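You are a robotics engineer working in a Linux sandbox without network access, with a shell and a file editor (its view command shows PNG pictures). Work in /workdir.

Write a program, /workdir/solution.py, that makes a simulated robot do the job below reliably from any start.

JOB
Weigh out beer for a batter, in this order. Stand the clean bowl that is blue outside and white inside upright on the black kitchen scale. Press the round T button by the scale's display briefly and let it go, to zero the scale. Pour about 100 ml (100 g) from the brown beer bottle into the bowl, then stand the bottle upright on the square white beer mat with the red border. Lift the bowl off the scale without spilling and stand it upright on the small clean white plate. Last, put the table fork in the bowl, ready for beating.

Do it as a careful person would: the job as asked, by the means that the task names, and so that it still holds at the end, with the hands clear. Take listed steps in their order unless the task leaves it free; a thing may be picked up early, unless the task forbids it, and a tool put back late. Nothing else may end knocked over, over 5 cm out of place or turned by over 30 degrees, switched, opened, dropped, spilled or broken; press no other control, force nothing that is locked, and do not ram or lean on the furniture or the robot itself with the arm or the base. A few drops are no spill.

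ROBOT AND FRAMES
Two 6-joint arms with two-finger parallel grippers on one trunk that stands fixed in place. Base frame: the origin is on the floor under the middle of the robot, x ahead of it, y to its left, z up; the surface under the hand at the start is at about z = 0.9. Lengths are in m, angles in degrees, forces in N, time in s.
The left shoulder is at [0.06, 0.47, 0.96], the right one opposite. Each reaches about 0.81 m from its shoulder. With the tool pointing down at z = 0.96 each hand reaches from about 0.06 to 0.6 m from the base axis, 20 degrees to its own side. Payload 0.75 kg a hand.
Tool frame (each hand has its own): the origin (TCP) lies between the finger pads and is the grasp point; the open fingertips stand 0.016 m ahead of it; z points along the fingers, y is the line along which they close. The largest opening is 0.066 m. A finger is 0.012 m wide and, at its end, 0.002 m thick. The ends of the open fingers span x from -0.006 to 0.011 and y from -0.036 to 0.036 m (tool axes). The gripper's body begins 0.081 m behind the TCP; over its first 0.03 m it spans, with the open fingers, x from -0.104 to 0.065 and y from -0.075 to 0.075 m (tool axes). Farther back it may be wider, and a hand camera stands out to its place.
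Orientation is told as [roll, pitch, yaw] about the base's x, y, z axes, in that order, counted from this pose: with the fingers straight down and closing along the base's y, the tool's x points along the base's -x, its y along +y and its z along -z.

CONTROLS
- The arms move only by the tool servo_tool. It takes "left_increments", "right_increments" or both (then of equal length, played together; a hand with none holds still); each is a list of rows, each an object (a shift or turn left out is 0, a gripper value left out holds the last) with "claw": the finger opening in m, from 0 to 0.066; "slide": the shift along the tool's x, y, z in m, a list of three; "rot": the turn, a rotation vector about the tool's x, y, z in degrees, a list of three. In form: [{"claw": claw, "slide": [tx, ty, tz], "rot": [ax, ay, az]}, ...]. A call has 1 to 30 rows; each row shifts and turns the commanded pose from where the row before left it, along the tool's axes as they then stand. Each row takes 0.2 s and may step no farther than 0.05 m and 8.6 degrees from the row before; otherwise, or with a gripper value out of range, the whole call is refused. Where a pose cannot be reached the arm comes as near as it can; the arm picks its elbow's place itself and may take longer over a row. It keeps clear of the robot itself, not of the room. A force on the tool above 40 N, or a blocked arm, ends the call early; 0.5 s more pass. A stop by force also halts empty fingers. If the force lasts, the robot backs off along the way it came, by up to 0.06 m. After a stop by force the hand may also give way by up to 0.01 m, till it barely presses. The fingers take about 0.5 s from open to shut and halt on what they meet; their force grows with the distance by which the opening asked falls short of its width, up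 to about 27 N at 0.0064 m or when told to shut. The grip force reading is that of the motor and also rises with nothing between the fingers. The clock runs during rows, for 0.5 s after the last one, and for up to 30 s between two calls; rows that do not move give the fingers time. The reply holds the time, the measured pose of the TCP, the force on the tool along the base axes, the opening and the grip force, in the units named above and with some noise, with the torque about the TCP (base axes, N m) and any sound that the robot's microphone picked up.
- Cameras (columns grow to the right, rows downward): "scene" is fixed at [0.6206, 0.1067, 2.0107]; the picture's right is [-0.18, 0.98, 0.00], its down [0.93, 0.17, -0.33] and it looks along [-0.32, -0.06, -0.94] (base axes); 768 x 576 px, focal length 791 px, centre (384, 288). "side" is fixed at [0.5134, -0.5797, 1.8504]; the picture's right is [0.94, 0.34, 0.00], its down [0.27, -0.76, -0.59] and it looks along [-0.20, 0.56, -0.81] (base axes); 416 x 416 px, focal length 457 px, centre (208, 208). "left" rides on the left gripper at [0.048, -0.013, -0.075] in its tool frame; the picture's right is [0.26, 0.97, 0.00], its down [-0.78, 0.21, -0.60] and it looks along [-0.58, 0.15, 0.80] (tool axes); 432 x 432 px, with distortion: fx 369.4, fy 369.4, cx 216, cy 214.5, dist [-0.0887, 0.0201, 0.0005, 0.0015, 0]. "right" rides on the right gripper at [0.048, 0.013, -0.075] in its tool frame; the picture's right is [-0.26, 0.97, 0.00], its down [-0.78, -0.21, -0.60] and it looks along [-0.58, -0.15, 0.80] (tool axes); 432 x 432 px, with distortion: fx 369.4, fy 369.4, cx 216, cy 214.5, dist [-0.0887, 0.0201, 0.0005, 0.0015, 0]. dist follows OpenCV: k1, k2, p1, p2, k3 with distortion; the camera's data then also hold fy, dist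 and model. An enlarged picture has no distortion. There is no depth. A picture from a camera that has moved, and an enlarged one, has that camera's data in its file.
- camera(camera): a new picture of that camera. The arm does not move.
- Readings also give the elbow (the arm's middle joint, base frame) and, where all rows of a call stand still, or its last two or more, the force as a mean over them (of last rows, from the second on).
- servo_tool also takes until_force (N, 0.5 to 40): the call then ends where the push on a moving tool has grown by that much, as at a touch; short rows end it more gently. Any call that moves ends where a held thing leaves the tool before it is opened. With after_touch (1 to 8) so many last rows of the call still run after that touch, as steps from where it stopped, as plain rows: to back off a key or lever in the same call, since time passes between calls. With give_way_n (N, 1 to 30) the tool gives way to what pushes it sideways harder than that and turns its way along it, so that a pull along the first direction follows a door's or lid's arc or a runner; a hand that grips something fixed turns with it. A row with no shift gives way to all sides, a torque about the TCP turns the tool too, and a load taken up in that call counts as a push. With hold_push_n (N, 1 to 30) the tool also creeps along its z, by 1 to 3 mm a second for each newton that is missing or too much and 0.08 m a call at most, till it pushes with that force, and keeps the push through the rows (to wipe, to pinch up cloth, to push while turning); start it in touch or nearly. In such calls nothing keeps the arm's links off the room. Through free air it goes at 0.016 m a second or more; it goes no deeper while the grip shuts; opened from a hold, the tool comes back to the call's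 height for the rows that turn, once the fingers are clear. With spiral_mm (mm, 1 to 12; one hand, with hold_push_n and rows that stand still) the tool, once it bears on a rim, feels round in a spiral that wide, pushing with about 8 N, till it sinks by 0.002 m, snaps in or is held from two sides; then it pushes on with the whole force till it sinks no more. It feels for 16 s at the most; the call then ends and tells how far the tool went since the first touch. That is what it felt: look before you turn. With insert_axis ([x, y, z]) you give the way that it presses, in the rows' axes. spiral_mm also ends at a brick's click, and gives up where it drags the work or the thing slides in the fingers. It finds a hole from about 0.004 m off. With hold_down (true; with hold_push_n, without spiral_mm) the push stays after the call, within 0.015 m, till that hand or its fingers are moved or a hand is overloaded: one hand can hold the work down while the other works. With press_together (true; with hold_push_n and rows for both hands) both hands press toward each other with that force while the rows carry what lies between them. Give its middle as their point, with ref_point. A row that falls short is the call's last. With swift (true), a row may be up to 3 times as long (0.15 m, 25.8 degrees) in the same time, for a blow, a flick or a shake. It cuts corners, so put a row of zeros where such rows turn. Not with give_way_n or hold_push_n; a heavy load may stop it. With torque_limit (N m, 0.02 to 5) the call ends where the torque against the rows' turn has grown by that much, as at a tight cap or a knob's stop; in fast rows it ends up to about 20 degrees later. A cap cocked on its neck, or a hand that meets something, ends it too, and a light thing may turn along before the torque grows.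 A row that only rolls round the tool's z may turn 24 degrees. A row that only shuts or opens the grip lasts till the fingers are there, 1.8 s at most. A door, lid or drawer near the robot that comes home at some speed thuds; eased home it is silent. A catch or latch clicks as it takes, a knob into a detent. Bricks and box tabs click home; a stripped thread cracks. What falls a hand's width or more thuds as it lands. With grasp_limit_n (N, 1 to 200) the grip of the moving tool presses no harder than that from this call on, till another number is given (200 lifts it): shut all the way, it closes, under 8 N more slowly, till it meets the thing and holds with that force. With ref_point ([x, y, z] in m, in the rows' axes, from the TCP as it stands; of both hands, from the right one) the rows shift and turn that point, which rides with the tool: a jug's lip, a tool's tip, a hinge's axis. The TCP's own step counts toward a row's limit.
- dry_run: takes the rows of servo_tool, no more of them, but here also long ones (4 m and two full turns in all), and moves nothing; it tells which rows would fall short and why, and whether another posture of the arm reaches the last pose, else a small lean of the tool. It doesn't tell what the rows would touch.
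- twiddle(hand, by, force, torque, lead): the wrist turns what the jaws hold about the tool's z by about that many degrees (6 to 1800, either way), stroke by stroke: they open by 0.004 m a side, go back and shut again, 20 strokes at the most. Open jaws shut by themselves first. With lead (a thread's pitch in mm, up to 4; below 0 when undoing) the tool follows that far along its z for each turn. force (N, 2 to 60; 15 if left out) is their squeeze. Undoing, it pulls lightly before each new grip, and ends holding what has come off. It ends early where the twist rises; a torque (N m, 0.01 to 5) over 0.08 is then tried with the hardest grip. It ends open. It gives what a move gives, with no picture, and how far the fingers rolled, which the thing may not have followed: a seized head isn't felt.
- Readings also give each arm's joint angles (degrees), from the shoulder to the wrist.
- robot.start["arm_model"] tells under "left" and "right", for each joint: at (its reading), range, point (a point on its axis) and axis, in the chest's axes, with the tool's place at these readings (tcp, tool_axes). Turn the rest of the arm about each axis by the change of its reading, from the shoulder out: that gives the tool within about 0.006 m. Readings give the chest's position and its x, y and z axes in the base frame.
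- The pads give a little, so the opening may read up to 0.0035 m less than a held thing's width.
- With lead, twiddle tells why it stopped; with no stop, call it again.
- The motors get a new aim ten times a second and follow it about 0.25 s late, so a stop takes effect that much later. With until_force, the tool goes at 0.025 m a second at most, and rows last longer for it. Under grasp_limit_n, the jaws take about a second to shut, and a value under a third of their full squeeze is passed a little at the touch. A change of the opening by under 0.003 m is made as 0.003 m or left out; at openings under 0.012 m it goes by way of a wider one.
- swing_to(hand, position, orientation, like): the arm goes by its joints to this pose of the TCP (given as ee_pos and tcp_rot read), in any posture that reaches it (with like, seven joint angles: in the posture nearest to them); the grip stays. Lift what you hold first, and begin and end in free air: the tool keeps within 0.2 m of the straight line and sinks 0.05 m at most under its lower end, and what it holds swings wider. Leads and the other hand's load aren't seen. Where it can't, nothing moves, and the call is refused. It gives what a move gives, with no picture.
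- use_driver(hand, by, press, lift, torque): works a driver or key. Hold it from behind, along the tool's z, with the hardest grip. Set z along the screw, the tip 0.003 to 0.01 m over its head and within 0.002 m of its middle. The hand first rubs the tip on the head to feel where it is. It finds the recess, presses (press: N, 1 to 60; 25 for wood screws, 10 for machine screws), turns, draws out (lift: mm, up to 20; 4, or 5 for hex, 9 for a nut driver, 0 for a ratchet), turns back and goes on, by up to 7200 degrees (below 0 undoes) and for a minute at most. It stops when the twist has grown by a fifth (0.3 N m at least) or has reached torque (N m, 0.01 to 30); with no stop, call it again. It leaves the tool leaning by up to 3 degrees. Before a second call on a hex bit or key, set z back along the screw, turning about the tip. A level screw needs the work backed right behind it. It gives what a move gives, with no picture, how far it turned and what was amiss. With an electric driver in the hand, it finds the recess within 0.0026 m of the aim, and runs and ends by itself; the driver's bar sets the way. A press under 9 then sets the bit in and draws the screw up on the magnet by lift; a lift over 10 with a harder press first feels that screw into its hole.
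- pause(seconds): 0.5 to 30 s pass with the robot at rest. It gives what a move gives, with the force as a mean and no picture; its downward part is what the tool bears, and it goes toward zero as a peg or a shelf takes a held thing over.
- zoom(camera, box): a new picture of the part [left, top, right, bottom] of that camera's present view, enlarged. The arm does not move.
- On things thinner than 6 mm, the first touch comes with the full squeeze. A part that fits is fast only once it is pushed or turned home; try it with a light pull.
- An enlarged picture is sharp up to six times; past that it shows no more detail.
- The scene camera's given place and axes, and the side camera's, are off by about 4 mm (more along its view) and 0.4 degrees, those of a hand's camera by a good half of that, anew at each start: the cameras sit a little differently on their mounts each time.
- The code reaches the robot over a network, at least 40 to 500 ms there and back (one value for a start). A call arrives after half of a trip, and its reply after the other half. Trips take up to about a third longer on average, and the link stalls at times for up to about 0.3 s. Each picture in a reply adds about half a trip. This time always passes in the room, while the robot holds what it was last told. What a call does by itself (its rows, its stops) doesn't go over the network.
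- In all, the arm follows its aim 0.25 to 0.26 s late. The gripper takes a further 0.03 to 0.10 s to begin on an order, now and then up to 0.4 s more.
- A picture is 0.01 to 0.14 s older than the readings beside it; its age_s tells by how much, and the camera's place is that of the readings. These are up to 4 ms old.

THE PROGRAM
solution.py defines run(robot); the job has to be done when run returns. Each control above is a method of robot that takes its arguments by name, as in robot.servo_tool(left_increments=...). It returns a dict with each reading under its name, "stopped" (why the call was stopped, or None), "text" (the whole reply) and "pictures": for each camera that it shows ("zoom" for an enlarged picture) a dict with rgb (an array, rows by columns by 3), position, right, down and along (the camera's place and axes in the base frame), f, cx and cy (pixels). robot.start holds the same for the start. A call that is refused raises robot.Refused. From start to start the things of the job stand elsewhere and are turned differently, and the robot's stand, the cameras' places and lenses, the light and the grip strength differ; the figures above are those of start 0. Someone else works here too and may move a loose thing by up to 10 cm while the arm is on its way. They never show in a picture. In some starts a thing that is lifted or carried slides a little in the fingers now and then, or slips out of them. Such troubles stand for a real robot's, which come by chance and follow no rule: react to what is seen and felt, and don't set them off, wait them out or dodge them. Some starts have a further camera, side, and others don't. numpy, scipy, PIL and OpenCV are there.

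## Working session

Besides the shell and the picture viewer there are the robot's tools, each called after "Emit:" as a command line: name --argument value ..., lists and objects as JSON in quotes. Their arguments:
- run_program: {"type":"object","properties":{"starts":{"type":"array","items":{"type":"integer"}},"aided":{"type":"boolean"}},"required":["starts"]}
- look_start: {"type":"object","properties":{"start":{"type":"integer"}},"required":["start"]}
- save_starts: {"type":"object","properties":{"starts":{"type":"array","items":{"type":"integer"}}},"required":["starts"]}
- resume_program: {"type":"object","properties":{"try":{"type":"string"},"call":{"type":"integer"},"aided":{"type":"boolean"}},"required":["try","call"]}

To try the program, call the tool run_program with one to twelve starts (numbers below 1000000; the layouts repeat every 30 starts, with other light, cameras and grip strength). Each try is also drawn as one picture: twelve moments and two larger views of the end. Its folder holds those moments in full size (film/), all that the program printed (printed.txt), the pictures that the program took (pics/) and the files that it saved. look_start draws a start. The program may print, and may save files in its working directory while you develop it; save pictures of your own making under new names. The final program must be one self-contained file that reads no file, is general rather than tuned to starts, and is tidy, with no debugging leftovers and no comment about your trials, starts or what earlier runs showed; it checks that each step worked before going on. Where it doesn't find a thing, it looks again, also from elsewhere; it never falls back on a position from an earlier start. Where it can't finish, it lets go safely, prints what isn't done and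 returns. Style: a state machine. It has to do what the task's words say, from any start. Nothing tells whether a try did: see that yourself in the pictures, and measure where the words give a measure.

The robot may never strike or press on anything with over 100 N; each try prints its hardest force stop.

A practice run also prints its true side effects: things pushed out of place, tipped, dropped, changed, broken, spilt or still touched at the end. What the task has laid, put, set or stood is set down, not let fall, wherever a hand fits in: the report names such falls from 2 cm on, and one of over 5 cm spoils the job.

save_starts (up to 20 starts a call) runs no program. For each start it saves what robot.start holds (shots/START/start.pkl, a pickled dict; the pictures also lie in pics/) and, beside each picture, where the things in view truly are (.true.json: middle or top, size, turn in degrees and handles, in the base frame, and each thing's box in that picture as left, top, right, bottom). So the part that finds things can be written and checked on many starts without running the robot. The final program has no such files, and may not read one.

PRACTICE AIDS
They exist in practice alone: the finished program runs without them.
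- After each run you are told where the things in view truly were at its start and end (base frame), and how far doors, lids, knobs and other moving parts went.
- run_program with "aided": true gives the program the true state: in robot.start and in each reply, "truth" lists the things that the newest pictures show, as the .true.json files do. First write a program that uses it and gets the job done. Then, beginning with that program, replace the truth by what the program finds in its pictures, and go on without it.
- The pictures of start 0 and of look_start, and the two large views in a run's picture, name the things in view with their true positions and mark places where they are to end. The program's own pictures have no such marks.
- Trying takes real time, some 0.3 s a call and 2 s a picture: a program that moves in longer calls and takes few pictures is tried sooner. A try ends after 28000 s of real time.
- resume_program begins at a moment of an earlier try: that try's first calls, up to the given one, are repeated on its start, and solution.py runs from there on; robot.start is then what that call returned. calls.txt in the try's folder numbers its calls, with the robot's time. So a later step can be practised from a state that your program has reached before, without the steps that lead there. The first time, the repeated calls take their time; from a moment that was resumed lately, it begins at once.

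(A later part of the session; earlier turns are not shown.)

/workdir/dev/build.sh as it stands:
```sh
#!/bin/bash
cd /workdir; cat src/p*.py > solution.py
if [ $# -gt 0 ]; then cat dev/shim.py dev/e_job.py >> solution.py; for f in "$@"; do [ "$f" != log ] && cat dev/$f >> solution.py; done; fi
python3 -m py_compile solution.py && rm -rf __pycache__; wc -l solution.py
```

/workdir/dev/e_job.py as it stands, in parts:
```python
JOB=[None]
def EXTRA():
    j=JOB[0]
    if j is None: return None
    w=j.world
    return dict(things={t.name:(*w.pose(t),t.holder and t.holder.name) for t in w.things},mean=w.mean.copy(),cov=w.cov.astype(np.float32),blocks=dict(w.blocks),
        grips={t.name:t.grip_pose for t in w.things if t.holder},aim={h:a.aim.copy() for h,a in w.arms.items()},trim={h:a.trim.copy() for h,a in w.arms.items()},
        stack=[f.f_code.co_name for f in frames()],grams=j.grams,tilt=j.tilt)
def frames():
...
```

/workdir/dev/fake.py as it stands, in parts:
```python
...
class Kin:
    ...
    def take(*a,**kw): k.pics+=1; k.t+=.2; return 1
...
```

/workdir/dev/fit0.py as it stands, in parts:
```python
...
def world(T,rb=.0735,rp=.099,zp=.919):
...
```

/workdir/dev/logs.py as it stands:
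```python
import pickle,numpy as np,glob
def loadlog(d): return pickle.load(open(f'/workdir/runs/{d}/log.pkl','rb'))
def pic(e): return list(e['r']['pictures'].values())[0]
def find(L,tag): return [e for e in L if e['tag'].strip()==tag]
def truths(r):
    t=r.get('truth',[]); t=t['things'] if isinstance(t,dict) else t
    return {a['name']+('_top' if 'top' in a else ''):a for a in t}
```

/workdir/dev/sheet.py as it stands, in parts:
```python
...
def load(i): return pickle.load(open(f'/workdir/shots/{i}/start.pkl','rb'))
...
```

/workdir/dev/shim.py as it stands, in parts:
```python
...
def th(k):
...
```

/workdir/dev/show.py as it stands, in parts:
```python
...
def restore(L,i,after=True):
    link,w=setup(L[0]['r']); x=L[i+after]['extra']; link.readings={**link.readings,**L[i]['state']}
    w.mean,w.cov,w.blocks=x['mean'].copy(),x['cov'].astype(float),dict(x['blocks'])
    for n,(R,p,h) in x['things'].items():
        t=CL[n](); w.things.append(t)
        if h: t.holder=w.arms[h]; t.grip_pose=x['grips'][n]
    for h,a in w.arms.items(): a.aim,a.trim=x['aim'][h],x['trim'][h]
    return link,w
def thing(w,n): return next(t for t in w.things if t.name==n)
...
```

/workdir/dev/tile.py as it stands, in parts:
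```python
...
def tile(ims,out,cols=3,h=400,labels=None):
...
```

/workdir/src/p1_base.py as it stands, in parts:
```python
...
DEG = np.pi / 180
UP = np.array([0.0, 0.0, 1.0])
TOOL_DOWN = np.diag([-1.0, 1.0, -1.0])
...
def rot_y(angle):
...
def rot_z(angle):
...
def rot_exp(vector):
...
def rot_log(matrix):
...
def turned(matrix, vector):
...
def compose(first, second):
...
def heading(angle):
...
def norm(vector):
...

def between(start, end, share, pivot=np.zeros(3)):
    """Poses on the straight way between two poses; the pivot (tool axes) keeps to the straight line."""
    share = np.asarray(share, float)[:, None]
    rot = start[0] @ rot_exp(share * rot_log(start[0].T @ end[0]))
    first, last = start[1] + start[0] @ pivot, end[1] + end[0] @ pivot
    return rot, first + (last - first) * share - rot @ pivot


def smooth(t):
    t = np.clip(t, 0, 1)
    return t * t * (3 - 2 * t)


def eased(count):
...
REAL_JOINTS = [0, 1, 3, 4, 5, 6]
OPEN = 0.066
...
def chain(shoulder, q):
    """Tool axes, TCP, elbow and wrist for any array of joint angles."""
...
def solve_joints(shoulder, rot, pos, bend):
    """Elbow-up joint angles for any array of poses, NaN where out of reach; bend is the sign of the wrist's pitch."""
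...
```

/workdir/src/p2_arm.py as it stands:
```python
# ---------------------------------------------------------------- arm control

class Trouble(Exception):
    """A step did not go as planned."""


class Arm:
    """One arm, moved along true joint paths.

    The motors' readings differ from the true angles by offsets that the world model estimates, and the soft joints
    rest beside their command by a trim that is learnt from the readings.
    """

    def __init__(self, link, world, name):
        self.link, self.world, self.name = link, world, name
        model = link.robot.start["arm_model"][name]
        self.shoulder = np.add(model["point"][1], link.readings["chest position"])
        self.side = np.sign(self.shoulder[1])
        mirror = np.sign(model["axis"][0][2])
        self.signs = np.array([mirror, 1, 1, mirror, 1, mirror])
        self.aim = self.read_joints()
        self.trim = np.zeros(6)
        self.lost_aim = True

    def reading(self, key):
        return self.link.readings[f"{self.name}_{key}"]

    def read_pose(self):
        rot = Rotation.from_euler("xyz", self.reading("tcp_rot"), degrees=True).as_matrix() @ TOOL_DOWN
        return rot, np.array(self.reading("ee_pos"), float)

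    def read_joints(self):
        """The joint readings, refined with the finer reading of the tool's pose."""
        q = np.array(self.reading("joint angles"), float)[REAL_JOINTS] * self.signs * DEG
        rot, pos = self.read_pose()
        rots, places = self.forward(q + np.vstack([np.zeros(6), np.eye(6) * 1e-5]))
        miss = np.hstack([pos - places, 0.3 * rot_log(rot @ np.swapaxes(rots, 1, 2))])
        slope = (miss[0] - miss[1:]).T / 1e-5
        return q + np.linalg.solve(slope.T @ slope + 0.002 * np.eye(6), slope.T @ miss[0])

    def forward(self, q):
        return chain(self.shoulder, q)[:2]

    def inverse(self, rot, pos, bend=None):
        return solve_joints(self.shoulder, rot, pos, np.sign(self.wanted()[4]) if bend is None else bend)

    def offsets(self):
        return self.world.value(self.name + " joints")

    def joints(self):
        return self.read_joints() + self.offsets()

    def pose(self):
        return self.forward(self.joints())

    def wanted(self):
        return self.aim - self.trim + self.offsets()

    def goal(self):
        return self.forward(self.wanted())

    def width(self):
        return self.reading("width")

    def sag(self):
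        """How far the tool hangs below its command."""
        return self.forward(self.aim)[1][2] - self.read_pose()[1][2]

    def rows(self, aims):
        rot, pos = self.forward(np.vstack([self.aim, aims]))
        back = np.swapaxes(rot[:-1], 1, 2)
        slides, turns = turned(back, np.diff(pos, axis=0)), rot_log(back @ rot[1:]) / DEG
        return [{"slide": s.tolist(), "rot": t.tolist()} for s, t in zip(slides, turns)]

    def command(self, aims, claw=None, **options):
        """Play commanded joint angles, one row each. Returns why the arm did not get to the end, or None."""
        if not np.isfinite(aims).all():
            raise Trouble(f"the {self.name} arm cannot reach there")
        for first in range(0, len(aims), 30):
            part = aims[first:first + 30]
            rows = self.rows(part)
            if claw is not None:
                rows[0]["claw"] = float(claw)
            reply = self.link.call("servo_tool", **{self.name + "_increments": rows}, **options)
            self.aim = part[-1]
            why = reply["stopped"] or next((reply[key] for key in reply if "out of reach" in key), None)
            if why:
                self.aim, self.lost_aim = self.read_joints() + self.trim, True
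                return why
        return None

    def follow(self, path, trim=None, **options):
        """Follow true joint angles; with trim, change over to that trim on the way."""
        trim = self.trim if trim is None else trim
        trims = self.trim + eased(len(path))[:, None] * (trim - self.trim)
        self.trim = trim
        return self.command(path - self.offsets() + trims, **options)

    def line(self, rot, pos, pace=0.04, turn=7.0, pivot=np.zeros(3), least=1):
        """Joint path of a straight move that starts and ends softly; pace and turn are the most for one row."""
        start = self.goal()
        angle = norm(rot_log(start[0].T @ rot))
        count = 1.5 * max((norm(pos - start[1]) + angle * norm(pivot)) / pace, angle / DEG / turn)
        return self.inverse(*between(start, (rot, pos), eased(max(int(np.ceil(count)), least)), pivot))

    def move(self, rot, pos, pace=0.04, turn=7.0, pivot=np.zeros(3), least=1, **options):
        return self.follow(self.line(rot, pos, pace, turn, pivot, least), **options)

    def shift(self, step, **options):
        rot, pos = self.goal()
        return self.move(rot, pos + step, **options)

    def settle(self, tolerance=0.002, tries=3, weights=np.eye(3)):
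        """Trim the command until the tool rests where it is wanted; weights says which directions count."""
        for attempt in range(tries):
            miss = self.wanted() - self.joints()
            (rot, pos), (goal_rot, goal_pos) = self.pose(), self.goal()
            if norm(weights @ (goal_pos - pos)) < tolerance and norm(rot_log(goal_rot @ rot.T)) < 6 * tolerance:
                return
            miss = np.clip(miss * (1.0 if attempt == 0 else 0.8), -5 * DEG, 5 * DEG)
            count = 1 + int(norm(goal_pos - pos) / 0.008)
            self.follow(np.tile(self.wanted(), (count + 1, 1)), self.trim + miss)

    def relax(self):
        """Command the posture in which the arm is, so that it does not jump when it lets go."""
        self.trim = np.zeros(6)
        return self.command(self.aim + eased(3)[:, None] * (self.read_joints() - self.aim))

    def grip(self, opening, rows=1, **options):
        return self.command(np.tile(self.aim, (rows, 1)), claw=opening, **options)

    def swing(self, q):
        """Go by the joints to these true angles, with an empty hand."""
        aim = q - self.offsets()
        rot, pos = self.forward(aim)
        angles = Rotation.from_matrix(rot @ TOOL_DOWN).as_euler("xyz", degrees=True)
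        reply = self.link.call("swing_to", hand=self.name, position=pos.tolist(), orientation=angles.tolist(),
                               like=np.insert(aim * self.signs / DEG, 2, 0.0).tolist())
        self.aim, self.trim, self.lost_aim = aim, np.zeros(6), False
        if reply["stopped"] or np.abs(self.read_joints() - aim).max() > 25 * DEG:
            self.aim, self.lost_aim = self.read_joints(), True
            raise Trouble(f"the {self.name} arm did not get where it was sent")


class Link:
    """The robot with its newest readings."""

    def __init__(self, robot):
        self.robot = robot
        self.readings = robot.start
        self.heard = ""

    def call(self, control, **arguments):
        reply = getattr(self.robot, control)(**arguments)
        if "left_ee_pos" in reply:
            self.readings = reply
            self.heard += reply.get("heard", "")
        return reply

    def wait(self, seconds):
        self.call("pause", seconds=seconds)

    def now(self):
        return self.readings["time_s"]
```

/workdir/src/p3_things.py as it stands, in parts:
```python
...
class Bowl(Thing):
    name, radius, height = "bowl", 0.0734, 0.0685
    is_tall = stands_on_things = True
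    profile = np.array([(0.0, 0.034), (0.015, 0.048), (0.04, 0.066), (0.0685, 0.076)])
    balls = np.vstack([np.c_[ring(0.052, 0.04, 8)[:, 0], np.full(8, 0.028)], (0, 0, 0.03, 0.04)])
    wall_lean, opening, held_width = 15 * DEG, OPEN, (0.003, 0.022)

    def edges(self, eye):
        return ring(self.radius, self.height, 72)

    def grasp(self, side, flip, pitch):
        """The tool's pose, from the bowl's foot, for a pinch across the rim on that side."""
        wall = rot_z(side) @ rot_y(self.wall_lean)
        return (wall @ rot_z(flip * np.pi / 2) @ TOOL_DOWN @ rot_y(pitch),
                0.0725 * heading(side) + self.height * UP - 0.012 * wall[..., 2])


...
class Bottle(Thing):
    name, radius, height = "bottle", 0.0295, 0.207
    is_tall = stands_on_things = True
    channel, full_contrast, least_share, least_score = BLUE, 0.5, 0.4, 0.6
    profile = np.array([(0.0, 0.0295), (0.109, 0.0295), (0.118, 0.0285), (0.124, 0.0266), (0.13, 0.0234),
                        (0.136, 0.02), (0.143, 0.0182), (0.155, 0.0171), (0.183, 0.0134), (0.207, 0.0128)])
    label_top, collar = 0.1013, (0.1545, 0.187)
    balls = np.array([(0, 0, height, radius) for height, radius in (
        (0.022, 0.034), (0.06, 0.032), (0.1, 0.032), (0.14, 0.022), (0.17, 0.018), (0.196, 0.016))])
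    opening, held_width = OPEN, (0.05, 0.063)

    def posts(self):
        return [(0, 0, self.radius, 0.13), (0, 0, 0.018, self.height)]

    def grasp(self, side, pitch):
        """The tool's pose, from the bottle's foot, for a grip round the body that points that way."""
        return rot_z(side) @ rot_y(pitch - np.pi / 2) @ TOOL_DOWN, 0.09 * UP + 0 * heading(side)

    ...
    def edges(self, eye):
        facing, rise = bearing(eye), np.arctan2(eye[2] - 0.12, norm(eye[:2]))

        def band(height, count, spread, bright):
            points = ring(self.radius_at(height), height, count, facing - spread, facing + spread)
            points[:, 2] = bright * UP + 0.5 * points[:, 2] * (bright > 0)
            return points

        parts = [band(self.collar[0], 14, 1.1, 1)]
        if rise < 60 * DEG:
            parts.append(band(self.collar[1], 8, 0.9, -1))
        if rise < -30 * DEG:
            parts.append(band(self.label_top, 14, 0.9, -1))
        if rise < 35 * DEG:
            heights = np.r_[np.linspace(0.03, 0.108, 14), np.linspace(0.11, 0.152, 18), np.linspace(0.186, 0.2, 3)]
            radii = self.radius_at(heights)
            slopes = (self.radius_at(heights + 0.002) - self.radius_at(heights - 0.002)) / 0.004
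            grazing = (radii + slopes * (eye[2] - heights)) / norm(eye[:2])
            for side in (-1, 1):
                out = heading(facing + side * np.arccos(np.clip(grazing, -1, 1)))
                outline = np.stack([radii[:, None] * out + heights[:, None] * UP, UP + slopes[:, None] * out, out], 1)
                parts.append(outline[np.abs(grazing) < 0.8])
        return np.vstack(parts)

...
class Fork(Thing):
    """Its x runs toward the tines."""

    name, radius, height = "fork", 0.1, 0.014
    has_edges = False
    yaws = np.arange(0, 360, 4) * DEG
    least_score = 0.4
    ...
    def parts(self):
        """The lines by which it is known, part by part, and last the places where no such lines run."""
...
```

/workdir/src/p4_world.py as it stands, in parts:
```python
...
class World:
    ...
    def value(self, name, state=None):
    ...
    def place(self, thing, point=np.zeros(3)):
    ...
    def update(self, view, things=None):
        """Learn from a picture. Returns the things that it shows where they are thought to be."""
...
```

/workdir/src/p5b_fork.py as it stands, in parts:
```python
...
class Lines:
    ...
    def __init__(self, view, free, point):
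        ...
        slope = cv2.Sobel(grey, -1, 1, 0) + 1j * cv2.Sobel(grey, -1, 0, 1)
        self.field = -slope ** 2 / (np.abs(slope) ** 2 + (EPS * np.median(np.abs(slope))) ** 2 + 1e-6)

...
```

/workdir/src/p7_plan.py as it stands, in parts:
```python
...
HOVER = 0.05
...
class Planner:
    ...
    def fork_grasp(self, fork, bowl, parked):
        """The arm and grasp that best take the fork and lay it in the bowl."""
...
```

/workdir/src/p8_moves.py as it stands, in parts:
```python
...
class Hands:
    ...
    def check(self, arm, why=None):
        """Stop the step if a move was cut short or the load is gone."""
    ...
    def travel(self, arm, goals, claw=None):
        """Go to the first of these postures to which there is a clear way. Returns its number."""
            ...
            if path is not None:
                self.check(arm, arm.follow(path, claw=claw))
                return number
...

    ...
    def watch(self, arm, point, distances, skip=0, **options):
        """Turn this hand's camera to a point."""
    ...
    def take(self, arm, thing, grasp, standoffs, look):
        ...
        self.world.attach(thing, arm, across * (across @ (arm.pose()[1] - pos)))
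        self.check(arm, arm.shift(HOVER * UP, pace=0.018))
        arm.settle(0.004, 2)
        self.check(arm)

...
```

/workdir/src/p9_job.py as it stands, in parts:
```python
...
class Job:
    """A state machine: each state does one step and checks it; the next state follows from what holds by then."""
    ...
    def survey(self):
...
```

```bash
cd /workdir; cat dev/fake.py dev/cmp.py dev/pics.py; python3 - <<'E'
import pickle
D=pickle.load(open('dev/fork.pkl','rb'))
print(len(D)); print([ (d[0] if isinstance(d,(list,tuple)) else d.keys()) for d in D][:200])
E
```

```text
"""Kinematic stand-in for the robot: tests flow and planning on the saved layouts."""
from lib import *
import traceback
class Refused(Exception): pass
class Kin:
    Refused=Refused
    def __init__(s,i):
        s.start=load(i); s.r={k:v for k,v in s.start.items() if k not in('pictures','arm_model','text')}
        link,w=setup(s.start); s.arms=w.arms; s.q={h:a.read_joints() for h,a in w.arms.items()}; s.t=0; s.calls=0; s.job=None; s.trace=[]; s.level=0; s.out=0; s.tared=False
    def reply(s):
        s.calls+=1; r=dict(s.r); r['time_s']=s.t; r['stopped']=None
        for h,a in s.arms.items():
            R,p=a.forward(s.q[h]); r[h+'_ee_pos']=p.tolist(); r[h+'_tcp_rot']=Rotation.from_matrix(R@TOOL_DOWN).as_euler('xyz',degrees=True).tolist()
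            r[h+'_joint angles']=np.insert(s.q[h]*a.signs/DEG,2,0).tolist()
        s.r=r; return r
    def servo_tool(s,**kw):
        for h,a in s.arms.items():
            rows=kw.get(h+'_increments')
            if not rows: continue
            assert len(rows)<=30
            R,p=a.forward(s.q[h])
            for row in rows:
                if norm(np.array(row['slide']))>.05 or norm(np.array(row['rot']))>8.6: raise Refused(f"row too long {norm(np.array(row['slide'])):.3f} {norm(np.array(row['rot'])):.1f}")
                p=p+R@row['slide']; R=R@rot_exp(np.array(row['rot'])*DEG); q=a.inverse(R,p,np.sign(s.q[h][4]))
                assert np.isfinite(q).all() and np.abs(q-s.q[h]).max()<30*DEG,(q/DEG,s.q[h]/DEG)
                s.q[h]=q; s.t+=.2; s.trace.append((s.state,h,dict(s.q)))
                if 'claw' in row:
                    w=row['claw']
                    if w==0:
                        for t,ww in((s.job.bowl,.0105),(s.job.bottle,.058),(s.job.fork,.006)):
                            if t in s.job.world.things and norm(s.job.world.place(t)[:2]-p[:2])<(.085 if t is s.job.bowl else .02) and p[2]<1.0 and s.state!='zero_scale': w=ww
                        if s.state=='zero_scale': s.tared=True
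                    s.r[h+'_width']=w
                s.flow(.2)
            s.t+=.7; s.flow(.7)
        return s.reply()
    def flow(s,dt):
        b=s.job.bottle
        if b.holder:
            tilt=np.arccos(np.clip((b.holder.forward(s.q[b.holder.name])[0]@b.grip_pose[0].T)[2,2],-1,1))/DEG
            s.out+=max(20*(tilt-85)-s.out,0)*(1-np.exp(-dt/1.7))
    def swing_to(s,hand,position,orientation,like):
        s.q[hand]=np.array(like)[REAL_JOINTS]*s.arms[hand].signs*DEG; s.t+=3; return s.reply()
    def pause(s,seconds): s.t+=seconds; s.flow(seconds); return s.reply()
def true_put(w,t,T):
    a=T.get(NAMES[t.name]) or dict(centre=np.array(T['side plate']['centre'])+(-.01,.2,0),yaw=-90)
    yaw=a['yaw']+(90 if t.name=='scale' else 0)
    w.put(t,[*a['centre'][:2],.9],yaw*DEG if len(t.yaws)>1 else 0,.001)
def play(i,verbose=False):
    k=Kin(i); T=truth(i); job=Job(k); k.job=job; e=job.eyes; w=job.world; k.pics=0
    def take(*a,**kw): k.pics+=1; k.t+=.2; return 1
    e.take=take; e.confirm=lambda t: take() and True; e.spots=lambda c,t: take() and True; e.spots_fork=e.spots
    e.scan=lambda c,t,v: true_put(w,t,T) or True
    w.update=lambda v,things=None: things or w.things
    e.grams=lambda c,sc,refit=True: take() and (int(k.out) if k.tared else 333)
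    job.find_fork=lambda: true_put(w,job.fork,T)
    job.fork_lies_in_bowl=lambda *a: True
    ns=job.next_state
    def nxt():
        s=ns(); k.state=s.__name__ if s else ''; return s
    job.next_state=nxt
    k.notes=[]
    for name in('bowl_grasp','press_options','bottle_grasp','fork_grasp'):
        def wrapf(f,name=name):
            def g(*a,**kw):
                t0=time.process_time(); r=f(*a,**kw); k.notes.append(f"{name[:6]}:{r[0].name[0]} {np.round(r[2]/DEG).astype(int)} {time.process_time()-t0:.1f}s"); return r
            return g
        setattr(job.planner,name,wrapf(getattr(job.planner,name)))
    import io,contextlib; buf=io.StringIO(); t0=time.time()
    try:
        with contextlib.redirect_stdout(buf): job.run()
    except Exception: buf.write(traceback.format_exc())
    out=buf.getvalue().strip().split('\n')
    print(i,f'{k.t:.0f}s calls {k.calls} pics {k.pics} cpu {time.time()-t0:.0f}',out[-1][:40],[o[10:] for o in out if 'trouble' in o][:3])
    if verbose or 'Traceback' in buf.getvalue(): print(buf.getvalue())
    if verbose: print('\n'.join(k.notes))
    return k
if __name__=='__main__':
    for i in eval(sys.argv[1]): play(i,len(sys.argv)>2)
from lib import *
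def cmp(run,pat='',every=False):
    L=loadlog(run); link,w=setup(L[0]['r']); last=None
    H={'plate':.01,'bowl':.034,'mat':.001,'scale':.009,'bottle':.1035,'fork':.007}
    for i,e in enumerate(L[:-1]):
        if not e['extra'] or not any(p in e['tag'] for p in pat.split('|')): continue
        T=truths(e['r']); x=L[i+1]['extra'] if e['r'].get('pictures') else e['extra']; out=[]
        if not e['r'].get('pictures') and not every: continue
        for n,(R,p,h) in x['things'].items():
            if NAMES[n] in T and (n in SHOW):
                if h: R,p,h=e['extra']['things'].get(n,(R,p,h))
                a=T[NAMES[n]]; d=(p+R[:,2]*H[n]-a['centre'])*1000
                out.append(f"{n}{'*' if h else ''} {d.round().astype(int)} t{a['tilt']}/{np.degrees(np.arccos(R[2,2])):.0f}")
        print(i,e['state']['time_s'],e['tag'],'/'.join(e['extra']['stack'][1:-1])[-40:],'|',' '.join(out).replace('[ ','[').replace('  ',' '))
if __name__=='__main__':
    SHOW=sys.argv[3].split(',') if len(sys.argv)>3 else list(NAMES)
    cmp(sys.argv[1],sys.argv[2] if len(sys.argv)>2 else '',len(sys.argv)>4)
import sys
from logs import *
from tile import tile
L=loadlog(sys.argv[1]); pat=sys.argv[2].split('|'); 
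E=[e for e in L[1:] if e['r'].get('pictures') and any(p in e['tag'] for p in pat)]
if len(sys.argv)>5: E=eval('E['+sys.argv[5]+']')
tile([pic(e)['rgb'][:,:,::-1].copy() for e in E],'view/a.jpg',int(sys.argv[3]),int(sys.argv[4]),[e['tag'] for e in E])
125
['0 4 zoom scene s', '0 5 zoom scene s', '0 6 zoom scene s', '0 7 zoom scene s', '0 8 zoom scene s', '0 10 camera right', '0 12 camera right', '0 14 camera right', '0 24 zoom side bo', '0 41 camera right', '0 68 zoom scene p', '0 164 camera right', '0 176 zoom scene b', '0 185 camera right', '0 203 zoom scene b', '0 208 zoom scene f', '0 209 zoom scene f', '0 211 zoom side fo', '0 212 zoom side fo', '0 215 camera right', '0 221 camera right', '2 4 zoom scene s', '2 5 zoom scene s', '2 6 zoom scene s', '2 7 zoom scene s', '2 8 zoom scene s', '2 10 camera right', '2 12 camera right', '2 14 camera right', '2 23 zoom side bo', '2 35 camera right', '2 75 zoom scene p', '2 302 camera right', '2 312 zoom scene b', '2 323 camera right', '2 345 zoom scene f', '2 346 zoom scene f', '2 348 zoom side fo', '2 349 zoom side fo', '2 352 camera right', '2 358 camera right', '5 4 zoom scene s', '5 5 zoom scene s', '5 6 zoom scene s', '5 7 zoom scene s', '5 8 zoom scene s', '5 10 camera right', '5 12 camera right', '5 14 camera right', '5 50 zoom scene b', '5 56 zoom side ze', '5 154 zoom side bo', '5 160 camera right', '5 171 zoom scene b', '5 179 camera right', '5 200 zoom scene f', '5 201 zoom scene f', '5 203 zoom side fo', '5 204 zoom side fo', '5 206 camera right', '5 210 camera right', '004 0 zoom scene kitchen s', '004 0 zoom side kitchen sc', '004 0 zoom scene kitchen s', '004 0 zoom side kitchen sc', '004 0 zoom scene side plat', '004 0 zoom side side plate', '004 0 zoom scene table for', '004 0 zoom side table fork', '004 1 zoom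 scene kitchen s', '004 1 zoom side kitchen sc', '004 1 zoom scene kitchen s', '004 1 zoom side kitchen sc', '004 1 zoom scene side plat', '004 1 zoom side side plate', '004 1 zoom scene table for', '004 1 zoom side table fork', '004 4 zoom scene kitchen s', '004 4 zoom side kitchen sc', '004 4 zoom scene kitchen s', '004 4 zoom side kitchen sc', '004 4 zoom scene side plat', '004 4 zoom side side plate', '004 4 zoom scene table for', '004 4 zoom side table fork', 'shot 0 right', 'shot 1 right', 'shot 2 right', 'shot 3 right', 'shot 4 right', 'shot 5 right', 'shot 6 right', 'shot 7 right', 'shot 8 right', 'shot 9 right', 'shot 10 right', 'shot 11 right', 'shot 12 right', 'shot 13 right', 'shot 14 right', 'shot 15 right', 'shot 16 right', 'shot 17 right', 'shot 18 right', 'shot 19 right', 'shot 20 right', 'shot 21 right', 'shot 22 right', 'shot 23 right', 'shot 24 right', 'shot 25 right', 'shot 26 right', 'shot 27 right', 'shot 28 right', 'shot 29 right', 'shot 30 right', 'shot 31 right', 'shot 32 right', 'shot 33 right', 'shot 34 right', 'shot 35 right', 'shot 36 right', 'shot 37 right', 'shot 38 right', 'shot 39 right']
```

```bash
cd /workdir/dev; cat t25.py | head -20; cat tile.py logs.py; python3 - <<'E'
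from lib import *
D=pickle.load(open('/workdir/dev/fork.pkl','rb'))
names=['0 208 zoom scene f','0 209 zoom scene f','0 215 camera right','0 221 camera right','2 345 zoom scene f','2 346 zoom scene f','2 352 camera right','2 358 camera right','5 200 zoom scene f','5 201 zoom scene f','5 206 camera right','5 210 camera right']
import os; os.chdir('/workdir')
tile([np.clip(d[1]['rgb'],0,255).astype(np.uint8)[:,:,::-1].copy() for d in D if d[0] in names],'view/a.jpg',4,380,names)
E
```

```text
from lib import *
def data():
    for n,d,f,T in pickle.load(open('dev/fork.pkl','rb')):
        v=View.__new__(View); v.__dict__=d; v.rgb=v.rgb.astype(np.float32); yield n,v,f,T
if __name__=='__main__':
    ims=[];lab=[]
    u,w=np.meshgrid(np.arange(-.125,.125,.0005),np.arange(-.03,.03,.0005))
    for n,v,f,T in data():
        if 'shot' in n or 'camera s' in n: continue
        P=np.stack([u,w,np.interp(u,Fork.profile[:,0],Fork.profile[:,2])],-1)@rot_z(T['yaw']*DEG).T+[*T['centre'][:2],.9]
        px=v.project(P).astype('f'); im=cv2.remap(v.rgb[:,:,::-1],px[...,0],px[...,1],cv2.INTER_LINEAR); im=(255*np.clip(im/np.median(im[im>0])/4,0,1)**.6).astype(np.uint8)
        for x,h,z in Fork.profile:
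            for s in(-1,1): cv2.circle(im,(int((x+.125)/.0005),int((s*h+.03)/.0005)),1,(0,255,0),-1)
        ims.append(im); lab.append(n)
    tile(ims,'view/a.jpg',4,120,lab)
import sys,cv2,numpy as np
def tile(ims,out,cols=3,h=400,labels=None):
    r=[]
    for k,im in enumerate(ims):
        if isinstance(im,str): im=cv2.imread(im)
        if im.ndim==2: im=cv2.cvtColor(im,cv2.COLOR_GRAY2BGR)
        im=cv2.resize(im,(int(im.shape[1]*h/im.shape[0]),h),interpolation=cv2.INTER_AREA if im.shape[0]>h else cv2.INTER_CUBIC)
        if labels: cv2.putText(im,str(labels[k]),(4,16),0,0.5,(0,255,255),1)
        r.append(im)
    rows=[np.hstack(r[i:i+cols]) for i in range(0,len(r),cols)]
    W=max(x.shape[1] for x in rows)
    cv2.imwrite(out,np.vstack([np.pad(x,((0,0),(0,W-x.shape[1]),(0,0))) for x in rows]),[cv2.IMWRITE_JPEG_QUALITY,92])
if __name__=='__main__':
    tile(sys.argv[4:],sys.argv[1],int(sys.argv[2]),int(sys.argv[3]),[s.split('/')[-1][:-4] for s in sys.argv[4:]])
import pickle,numpy as np,glob
def loadlog(d): return pickle.load(open(f'/workdir/runs/{d}/log.pkl','rb'))
def pic(e): return list(e['r']['pictures'].values())[0]
def find(L,tag): return [e for e in L if e['tag'].strip()==tag]
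def truths(r):
    t=r.get('truth',[]); t=t['things'] if isinstance(t,dict) else t
    return {a['name']+('_top' if 'top' in a else ''):a for a in t}
```

View /workdir/view/a.jpg

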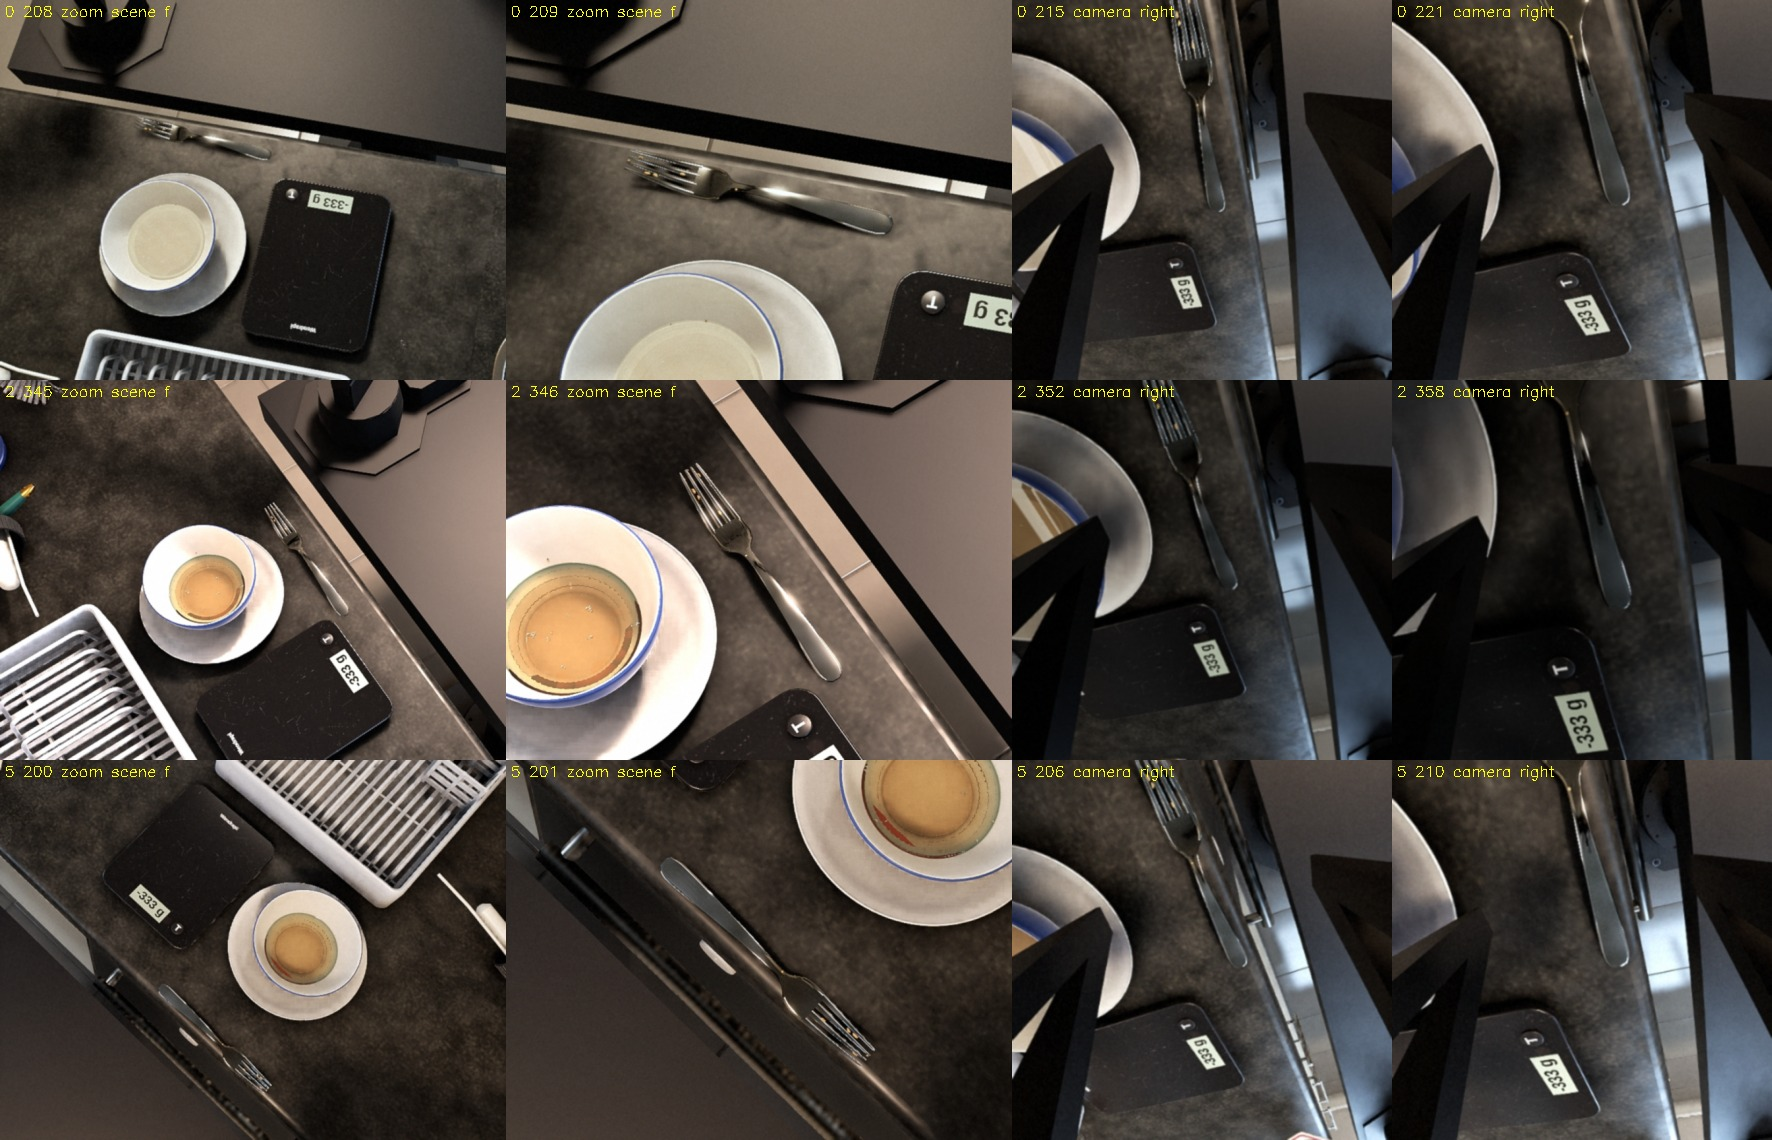

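```bash
cd /workdir; cat dev/fric2.py; grep -n "trim\|\.sag()\|\.aim\|relax" src/p[5-9]*.py
```

```text
from lib import *
D=pickle.load(open('dev/fric.pkl','rb'))
def levers(sh,q,point):
    """d height / d joint of: elbow, wrist, tcp, and a point in tool axes"""
    Q=q+np.vstack([np.zeros(6),np.eye(6)*1e-5]); R,p,e,w=chain(sh,Q)
    Z=np.stack([e[:,2],w[:,2],(p-R[:,:,2]*.1)[:,2],(p+R@point)[:,2]],1); return (Z[1:]-Z[0])/1e-5
rows=[]
for d in D:
    if d['stack'][-3] in('relax','grip') or d['stack'][-4] in('relax','let_go'): continue
    A=d['A']; R,p=chain(d['shoulder'],d['q'])[:2]
    if d['load'] and p[2]<{'bowl':.985,'bottle':1.0,'fork':.92}[d['load']]: continue
    if not d['load'] and (p[2]<.94 or 'zero_scale' in d['stack'][-3]): continue
    # direction of the last 1.5 deg of commanded travel
    s=np.zeros(6)
    for j in range(6):
        k=np.flatnonzero(np.abs(A[:,j]-A[-1,j])>(3.5 if j==1 else 2)*DEG)
        if len(k) and np.abs(A[k[-1]:,j]-A[-1,j]).max()==abs(A[k[-1],j]-A[-1,j]) and (np.sign(A[-1,j]-A[k[-1],j])*(A[k[-1]:,j]-A[-1,j])).max()<.1*DEG: s[j]=np.sign(A[-1,j]-A[k[-1],j])
    m={None:0,'fork':.03,'bowl':.333+.1*(d['state']=='bowl_to_plate'),'bottle':.4-.1*(d['state']=='bottle_to_mat')}[d['load']]
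    lv=levers(d['shoulder'],d['q'],np.array([0,0,0.]))
    rows.append((d['run'],d['h'],s,lv,m,(A[-1]-d['q'])/DEG))
for j in range(6):
    for grp in [None]+sorted({(r[0],r[1]) for r in rows}):
        R=[r for r in rows if r[2][j] and (grp is None or r[:2]==grp)]
        if j in(1,2): X=np.array([[r[3][j,2],r[3][j,3]*r[4],r[2][j],r[2][j]*abs(r[3][j,2])] for r in R])
        else: X=np.array([[r[3][j,2],r[3][j,3]*r[4],r[2][j]] for r in R])
        y=np.array([r[5][j] for r in R]); c=np.linalg.lstsq(X,y,rcond=1e-6)[0]
        if grp is None or j in(1,2): print(j,grp,len(R),c.round(2),'rms',y.std().round(2),(y-X@c).std().round(2))
src/p8_moves.py:118:        self.check(arm, arm.move(rot, pos - 0.003 * UP, least=9, trim=np.zeros(6)))
src/p8_moves.py:120:        arm.relax()
```

```bash
cd /workdir; cp -r src dev/src_008; python3 - <<'E'
s=open('src/p2_arm.py').read()
a=s.index('class Arm:'); b=s.index('class Link:')
new='''class Arm:
    """One arm, moved along true joint paths.

    The motors' readings differ from the true angles by offsets that the world model estimates. The soft joints rest
    behind their command, which therefore leads by a share for weight, one for friction and a trim that is learnt.
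    """

    def __init__(self, link, world, name):
        self.link, self.world, self.name = link, world, name
        model = link.robot.start["arm_model"][name]
        self.shoulder = np.add(model["point"][1], link.readings["chest position"])
        self.side = np.sign(self.shoulder[1])
        mirror = np.sign(model["axis"][0][2])
        self.signs = np.array([mirror, 1, 1, mirror, 1, mirror])
        self.burden = 0.0
        self.rebase(self.read_joints(), lost=True)

    def rebase(self, aim, lost):
        """The robot has set its command anew."""
        self.aim, self.target, self.lost_aim = aim, self.read_joints(), lost
        self.senses, self.trim = np.zeros(6), np.zeros(6)

    def reading(self, key):
        return self.link.readings[f"{self.name}_{key}"]

    def read_pose(self):
        rot = Rotation.from_euler("xyz", self.reading("tcp_rot"), degrees=True).as_matrix() @ TOOL_DOWN
        return rot, np.array(self.reading("ee_pos"), float)

    def read_joints(self):
        """The joint readings, refined with the finer reading of the tool's pose."""
        q = np.array(self.reading("joint angles"), float)[REAL_JOINTS] * self.signs * DEG
        rot, pos = self.read_pose()
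        rots, places = self.forward(q + NUDGES)
        miss = np.hstack([pos - places, 0.3 * rot_log(rot @ np.swapaxes(rots, 1, 2))])
        slope = (miss[0] - miss[1:]).T / NUDGE
        return q + np.linalg.solve(slope.T @ slope + 0.002 * np.eye(6), slope.T @ miss[0])

    def forward(self, q):
        return chain(self.shoulder, q)[:2]

    def inverse(self, rot, pos, bend=None):
        return solve_joints(self.shoulder, rot, pos, np.sign(self.wanted()[4]) if bend is None else bend)

    def offsets(self):
        return self.world.value(self.name + " joints")

    def joints(self):
        return self.read_joints() + self.offsets()

    def pose(self):
        return self.forward(self.joints())

    def wanted(self):
        return self.target + self.offsets()

    def goal(self):
        return self.forward(self.wanted())

    def width(self):
        return self.reading("width")

    def lead(self, q, senses, burden):
        """How far the command has to run ahead of a posture, with the joints going these ways and this mass held."""
        rots, places = self.forward(q + NUDGES)
        hand, load = ((heights[1:] - heights[0]) / NUDGE for heights in (places[:, 2] - 0.1 * rots[:, 2, 2], places[:, 2]))
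        return OWN_SAG * hand + LOAD_SAG * burden * load + senses * (DRAG + DRAG_UNDER_WEIGHT * np.abs(hand))

    def rows(self, aims):
        rot, pos = self.forward(np.vstack([self.aim, aims]))
        back = np.swapaxes(rot[:-1], 1, 2)
        return turned(back, np.diff(pos, axis=0)), rot_log(back @ rot[1:]) / DEG

    def command(self, aims, claw=None, **options):
        """Play commanded joint angles, a row each if that is not too long. Returns why it ended early, or None."""
        slides, turns = self.rows(aims)
        counts = np.ceil(np.maximum(norm(slides) / 0.048, norm(turns) / 8.3) + 1e-9).astype(int)
        aims = np.vstack([np.linspace(first, last, count + 1)[1:]
                          for first, last, count in zip([self.aim, *aims], aims, counts)])
        for first in range(0, len(aims), 30):
            part = aims[first:first + 30]
            rows = [{"slide": slide.tolist(), "rot": turn.tolist()} for slide, turn in zip(*self.rows(part))]
            if claw is not None:
                rows[0]["claw"] = float(claw)
            reply = self.link.call("servo_tool", **{self.name + "_increments": rows}, **options)
            self.aim = part[-1]
            why = reply["stopped"] or next((reply[key] for key in reply if "out of reach" in key), None)
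            if why:
                self.rebase(self.read_joints(), lost=True)
                return why
        return None

    def follow(self, path, burden=None, trim=None, **options):
        """Follow true joint angles, and change over to another held mass or trim on the way."""
        if not np.isfinite(path).all():
            raise Trouble(f"the {self.name} arm cannot reach there")
        aims, shares = [], np.diff(np.r_[0, eased(len(path))])
        more_burden = 0 if burden is None else burden - self.burden
        more_trim = 0 if trim is None else trim - self.trim
        for target, share in zip(path - self.offsets(), shares):
            self.senses = np.clip(self.senses + np.clip((target - self.target) / SLACK, -1, 1), -1, 1)
            self.target, self.burden, self.trim = target, self.burden + share * more_burden, self.trim + share * more_trim
            aims.append(target + self.lead(target, self.senses, self.burden) + self.trim)
        return self.command(np.array(aims), **options)

    def line(self, rot, pos, pace=0.04, turn=7.0, least=1):
        """Joint path of a straight move that starts and ends softly; pace and turn are the most for one row."""
        start = self.goal()
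        count = 1.5 * max(norm(pos - start[1]) / pace, norm(rot_log(start[0].T @ rot)) / DEG / turn)
        return self.inverse(*between(start, (rot, pos), eased(max(int(np.ceil(count)), least))))

    def move(self, rot, pos, pace=0.04, turn=7.0, least=2, **options):
        return self.follow(self.line(rot, pos, pace, turn, least), **options)

    def shift(self, step, **options):
        rot, pos = self.goal()
        return self.move(rot, pos + step, **options)

    def settle(self, tolerance=0.002, tries=3, weights=np.eye(3)):
        """Trim the command until the tool rests where it is wanted; weights says which directions count."""
        for _ in range(tries):
            (rot, pos), (goal_rot, goal_pos) = self.pose(), self.goal()
            if norm(weights @ (goal_pos - pos)) < tolerance and norm(rot_log(goal_rot @ rot.T)) < 6 * tolerance:
                return
            miss = np.clip(self.wanted() - self.joints(), -5 * DEG, 5 * DEG)
            turning = (miss * self.senses < 0) & (np.abs(miss) > SLACK)
            self.senses = np.where(turning, 0.7 * np.sign(miss), self.senses)
            self.follow(np.tile(self.wanted(), (2 + int(norm(goal_pos - pos) / 0.008), 1)), trim=self.trim + miss)

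    def relax(self):
        """Command the posture in which the arm is, without a load, so that it does not jump when it lets go."""
        self.target, self.burden, self.senses, self.trim = self.read_joints(), 0.0, np.zeros(6), np.zeros(6)
        aim = self.target + self.lead(self.target, 0, 0)
        return self.command(self.aim + eased(2)[:, None] * (aim - self.aim))

    def grip(self, opening, rows=1, **options):
        return self.command(np.tile(self.aim, (rows, 1)), claw=opening, **options)

    def swing(self, q):
        """Go by the joints to these true angles, with an empty hand."""
        target = q - self.offsets()
        aim = target + self.lead(target, np.sign(target - self.target) * (np.abs(target - self.target) > DEG), 0)
        rot, pos = self.forward(aim)
        angles = Rotation.from_matrix(rot @ TOOL_DOWN).as_euler("xyz", degrees=True)
        reply = self.link.call("swing_to", hand=self.name, position=pos.tolist(), orientation=angles.tolist(),
                               like=np.insert(aim * self.signs / DEG, 2, 0.0).tolist())
        if reply["stopped"] or np.abs(self.read_joints() - aim).max() > 25 * DEG:
            self.rebase(self.read_joints(), lost=True)
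            raise Trouble(f"the {self.name} arm did not get where it was sent")
        self.rebase(aim, lost=False)


'''
s=s[:a]+new+s[b:]
s=s.replace('''# ---------------------------------------------------------------- arm control

''','''# ---------------------------------------------------------------- arm control

NUDGE = 1e-5
NUDGES = np.vstack([np.zeros(6), NUDGE * np.eye(6)])
# How far the joints give: for each metre of lever, for each kilogram at that lever, and before they overcome friction.
OWN_SAG = np.array([0, 2.7, 1.35, 2.5, 3.0, 0]) * DEG
LOAD_SAG = np.array([0, 3.0, 1.1, 7.0, 5.0, 0]) * DEG
DRAG = np.array([0.15, 0.16, 0.22, 0.18, 0.22, 0.27]) * DEG
DRAG_UNDER_WEIGHT = np.array([0, 1.75, 0.58, 0, 0, 0]) * DEG
SLACK = 0.06 * DEG


''')
open('src/p2_arm.py','w').write(s)

s=open('src/p1_base.py').read()
a=s.index('def between'); b=s.index('def smooth')
s=s[:a]+'''def between(start, end, share):
    """Poses on the straight way between two poses."""
    share = np.asarray(share, float)[:, None]
    return start[0] @ rot_exp(share * rot_log(start[0].T @ end[0])), start[1] + (end[1] - start[1]) * share


'''+s[b:]
open('src/p1_base.py','w').write(s)

s=open('src/p3_things.py').read()
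s=s.replace('name, radius, height = "bowl", 0.0734, 0.0685','name, radius, height, mass = "bowl", 0.0734, 0.0685, 0.333')
s=s.replace('name, radius, height = "bottle", 0.0295, 0.207','name, radius, height, mass = "bottle", 0.0295, 0.207, 0.42')
s=s.replace('name, radius, height = "fork", 0.1, 0.014','name, radius, height, mass = "fork", 0.1, 0.014, 0.03')
s=s.replace('''        if rise < -30 * DEG:
            parts.append(band(self.label_top, 14, 0.9, -1))
''','').replace("    label_top, collar = 0.1013, (0.1545, 0.187)","    collar = 0.1545, 0.187")
s=s.replace('''        return rot_z(side) @ rot_y(pitch - np.pi / 2) @ TOOL_DOWN, 0.09 * UP + 0 * heading(side)''','''        return rot_z(side) @ rot_y(pitch - np.pi / 2) @ TOOL_DOWN, 0.09 * UP - 0.004 * heading(side)''')
open('src/p3_things.py','w').write(s)

s=open('src/p8_moves.py').read()
s=s.replace('self.check(arm, arm.follow(path, claw=claw))','self.check(arm, arm.follow(path, claw=claw, trim=arm.trim * bool(load)))')
s=s.replace('''        self.check(arm, arm.shift(HOVER * UP, pace=0.018))
''','''        self.check(arm, arm.shift(HOVER * UP, pace=0.018, burden=thing.mass))
''')
s=s.replace('''arm.move(rot, pos - 0.003 * UP, least=9, trim=np.zeros(6)))''','''arm.move(rot, pos - 0.004 * UP, least=9, burden=0))''')
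open('src/p8_moves.py','w').write(s)
E
sed -i 's/trim={h:a.trim.copy() for h,a in w.arms.items()},/trim={h:a.trim.copy() for h,a in w.arms.items()},target={h:a.target.copy() for h,a in w.arms.items()},senses={h:a.senses.copy() for h,a in w.arms.items()},wall=(time.time(),time.process_time()),/' dev/e_job.py
sed -i "s/a.aim,a.trim=x\['aim'\]\[h\],x\['trim'\]\[h\]/a.aim,a.trim=x['aim'][h],x['trim'][h]; a.target=x['target'][h] if 'target' in x else a.aim-a.trim/" dev/show.py
grep -n "pivot" src/*.py; cat dev/inhand.py
```

```text
from show import *
H={'bowl':.034,'bottle':.1035,'fork':.007}
def inhand(run,n,step=3):
    L=loadlog(run); link,w=setup(L[0]['r']); k=0; last=None
    for i,e in enumerate(L[:-1]):
        x=e['extra']
        if not x or n not in x['things'] or NAMES[n] not in truths(e['r']) or e['r'].get('pictures'): continue
        R,p,h=x['things'][n]
        nxt=L[i+1]['extra']['things'].get(n,(0,0,None))[2]
        if not h and not nxt: continue
        h=h or nxt
        if 'left_ee_pos' not in e['r']: continue
        k+=1
        if 'dose' in x['stack'] and k%8: continue
        a=truths(e['r'])[NAMES[n]]; link.readings={**link.readings,**e['state']}; w.mean,w.blocks=x['mean'],x['blocks']
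        Rh,ph=w.arms[h].pose(); 
        print(i,e['state']['time_s'],'/'.join(x['stack'][-5:-2]),h[0],'true',((a['centre']-ph)@Rh*1000).round(),'est',((p+R[:,2]*H[n]-ph)@Rh*1000).round(),'tilt',a['tilt'],round(np.degrees(np.arccos(R[2,2]))),'z',a['foot_top_z'][0],'w',e['state'][h+'_width'],'sag',round((w.arms[h].forward(L[i+1]['extra']['aim'][h])[1][2]-w.arms[h].read_pose()[1][2])*1000),e['r'].get('heard',''))
inhand(sys.argv[1],sys.argv[2])
```

```bash
cd /workdir; sed -i 's/0.09 \* UP - 0.004 \* heading(side)/0.09 * UP - 0.005 * heading(side)/' src/p3_things.py
cat > dev/e_forkdata.py <<'E'
def experiment(robot):
    job=Job(robot); JOB[0]=job; w=job.world; e=job.eyes; h=job.hands; fork=job.fork
    TAG[0]='survey'; job.survey(); TAG[0]='tiles'
    for cam in e.fixed:
        for y in ((-.32,0.02) if cam=='scene' else (-.32,)):
            e.take(cam,np.array([.36,y,.9]),.24)
    TAG[0]='close'
    for cam in e.fixed: e.take(cam,np.array(th('table fork')[0]),.13)
    TAG[0]='cal'
    arm=w.arms['right']
    display, plate = w.place(job.scale, job.scale.display), w.place(job.plate)
    for point, wish in zip((plate, (plate + display) / 2, display), ((0, -0.1), (-1.1, 0.3), (1.1, -0.3))):
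        h.watch(arm, point, (0.33, 0.28, 0.38), wish=(wish[0] * -arm.side, wish[1])); w.update(e.take('right'))
    def put():
        c,yaw,_,_=th('table fork'); w.put(fork,[c[0],c[1],.9],yaw*DEG,.001)
    put(); w.put(job.bowl,w.place(job.plate,job.plate.seat))
    arm,grasp,posture=job.planner.fork_grasp(fork,job.bowl,h.parked); w.things.remove(job.bowl); print(arm.name,posture/DEG)
    TAG[0]='look'
    rot,pos=compose(w.pose(fork),grasp)
    h.travel(arm,[arm.inverse(rot,pos+rot@(.09,0,-.11),1),arm.inverse(rot,pos+rot@(.06,0,-.13),1),arm.inverse(rot,pos+rot@(.0,0,-.13),1)],OPEN)
    e.take(arm.name); put()
    rot,pos=compose(w.pose(fork),grasp)
    arm.move(rot,pos+rot@(.02,0,-.05),pace=.025); e.take(arm.name); put()
    TAG[0]='take'
    h.take(arm,fork,lambda: compose(w.pose(fork),grasp),[.04],lambda: e.take(arm.name) and (put() or True))
    TAG[0]='held'
    e.take(arm.name); e.take('scene',w.place(fork),.15)
    arm.shift(.05*UP); arm.shift(-.05*UP); e.take(arm.name)
    print('done',job.link.now(),arm.width())
E
sed -i 's/(EPS \* np.median/(2.5 * np.median/; s/ @ W) / @ (0.175, 0.175, 0.12, 0.12, 0.14, 0.27)) /' src/p5b_fork.py
export OMP_NUM_THREADS=1 OPENBLAS_NUM_THREADS=1; python3 dev/fake.py 'range(3)'; dev/build.sh e_forkdata.py
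```

```text
0 373s calls 164 pics 75 cpu 3 Done: 97 g of beer, bottle on the mat, b []
1 357s calls 162 pics 77 cpu 3 Done: 99 g of beer, bottle on the mat, b []
2 371s calls 162 pics 77 cpu 4 Done: 99 g of beer, bottle on the mat, b []
1923 solution.py
```

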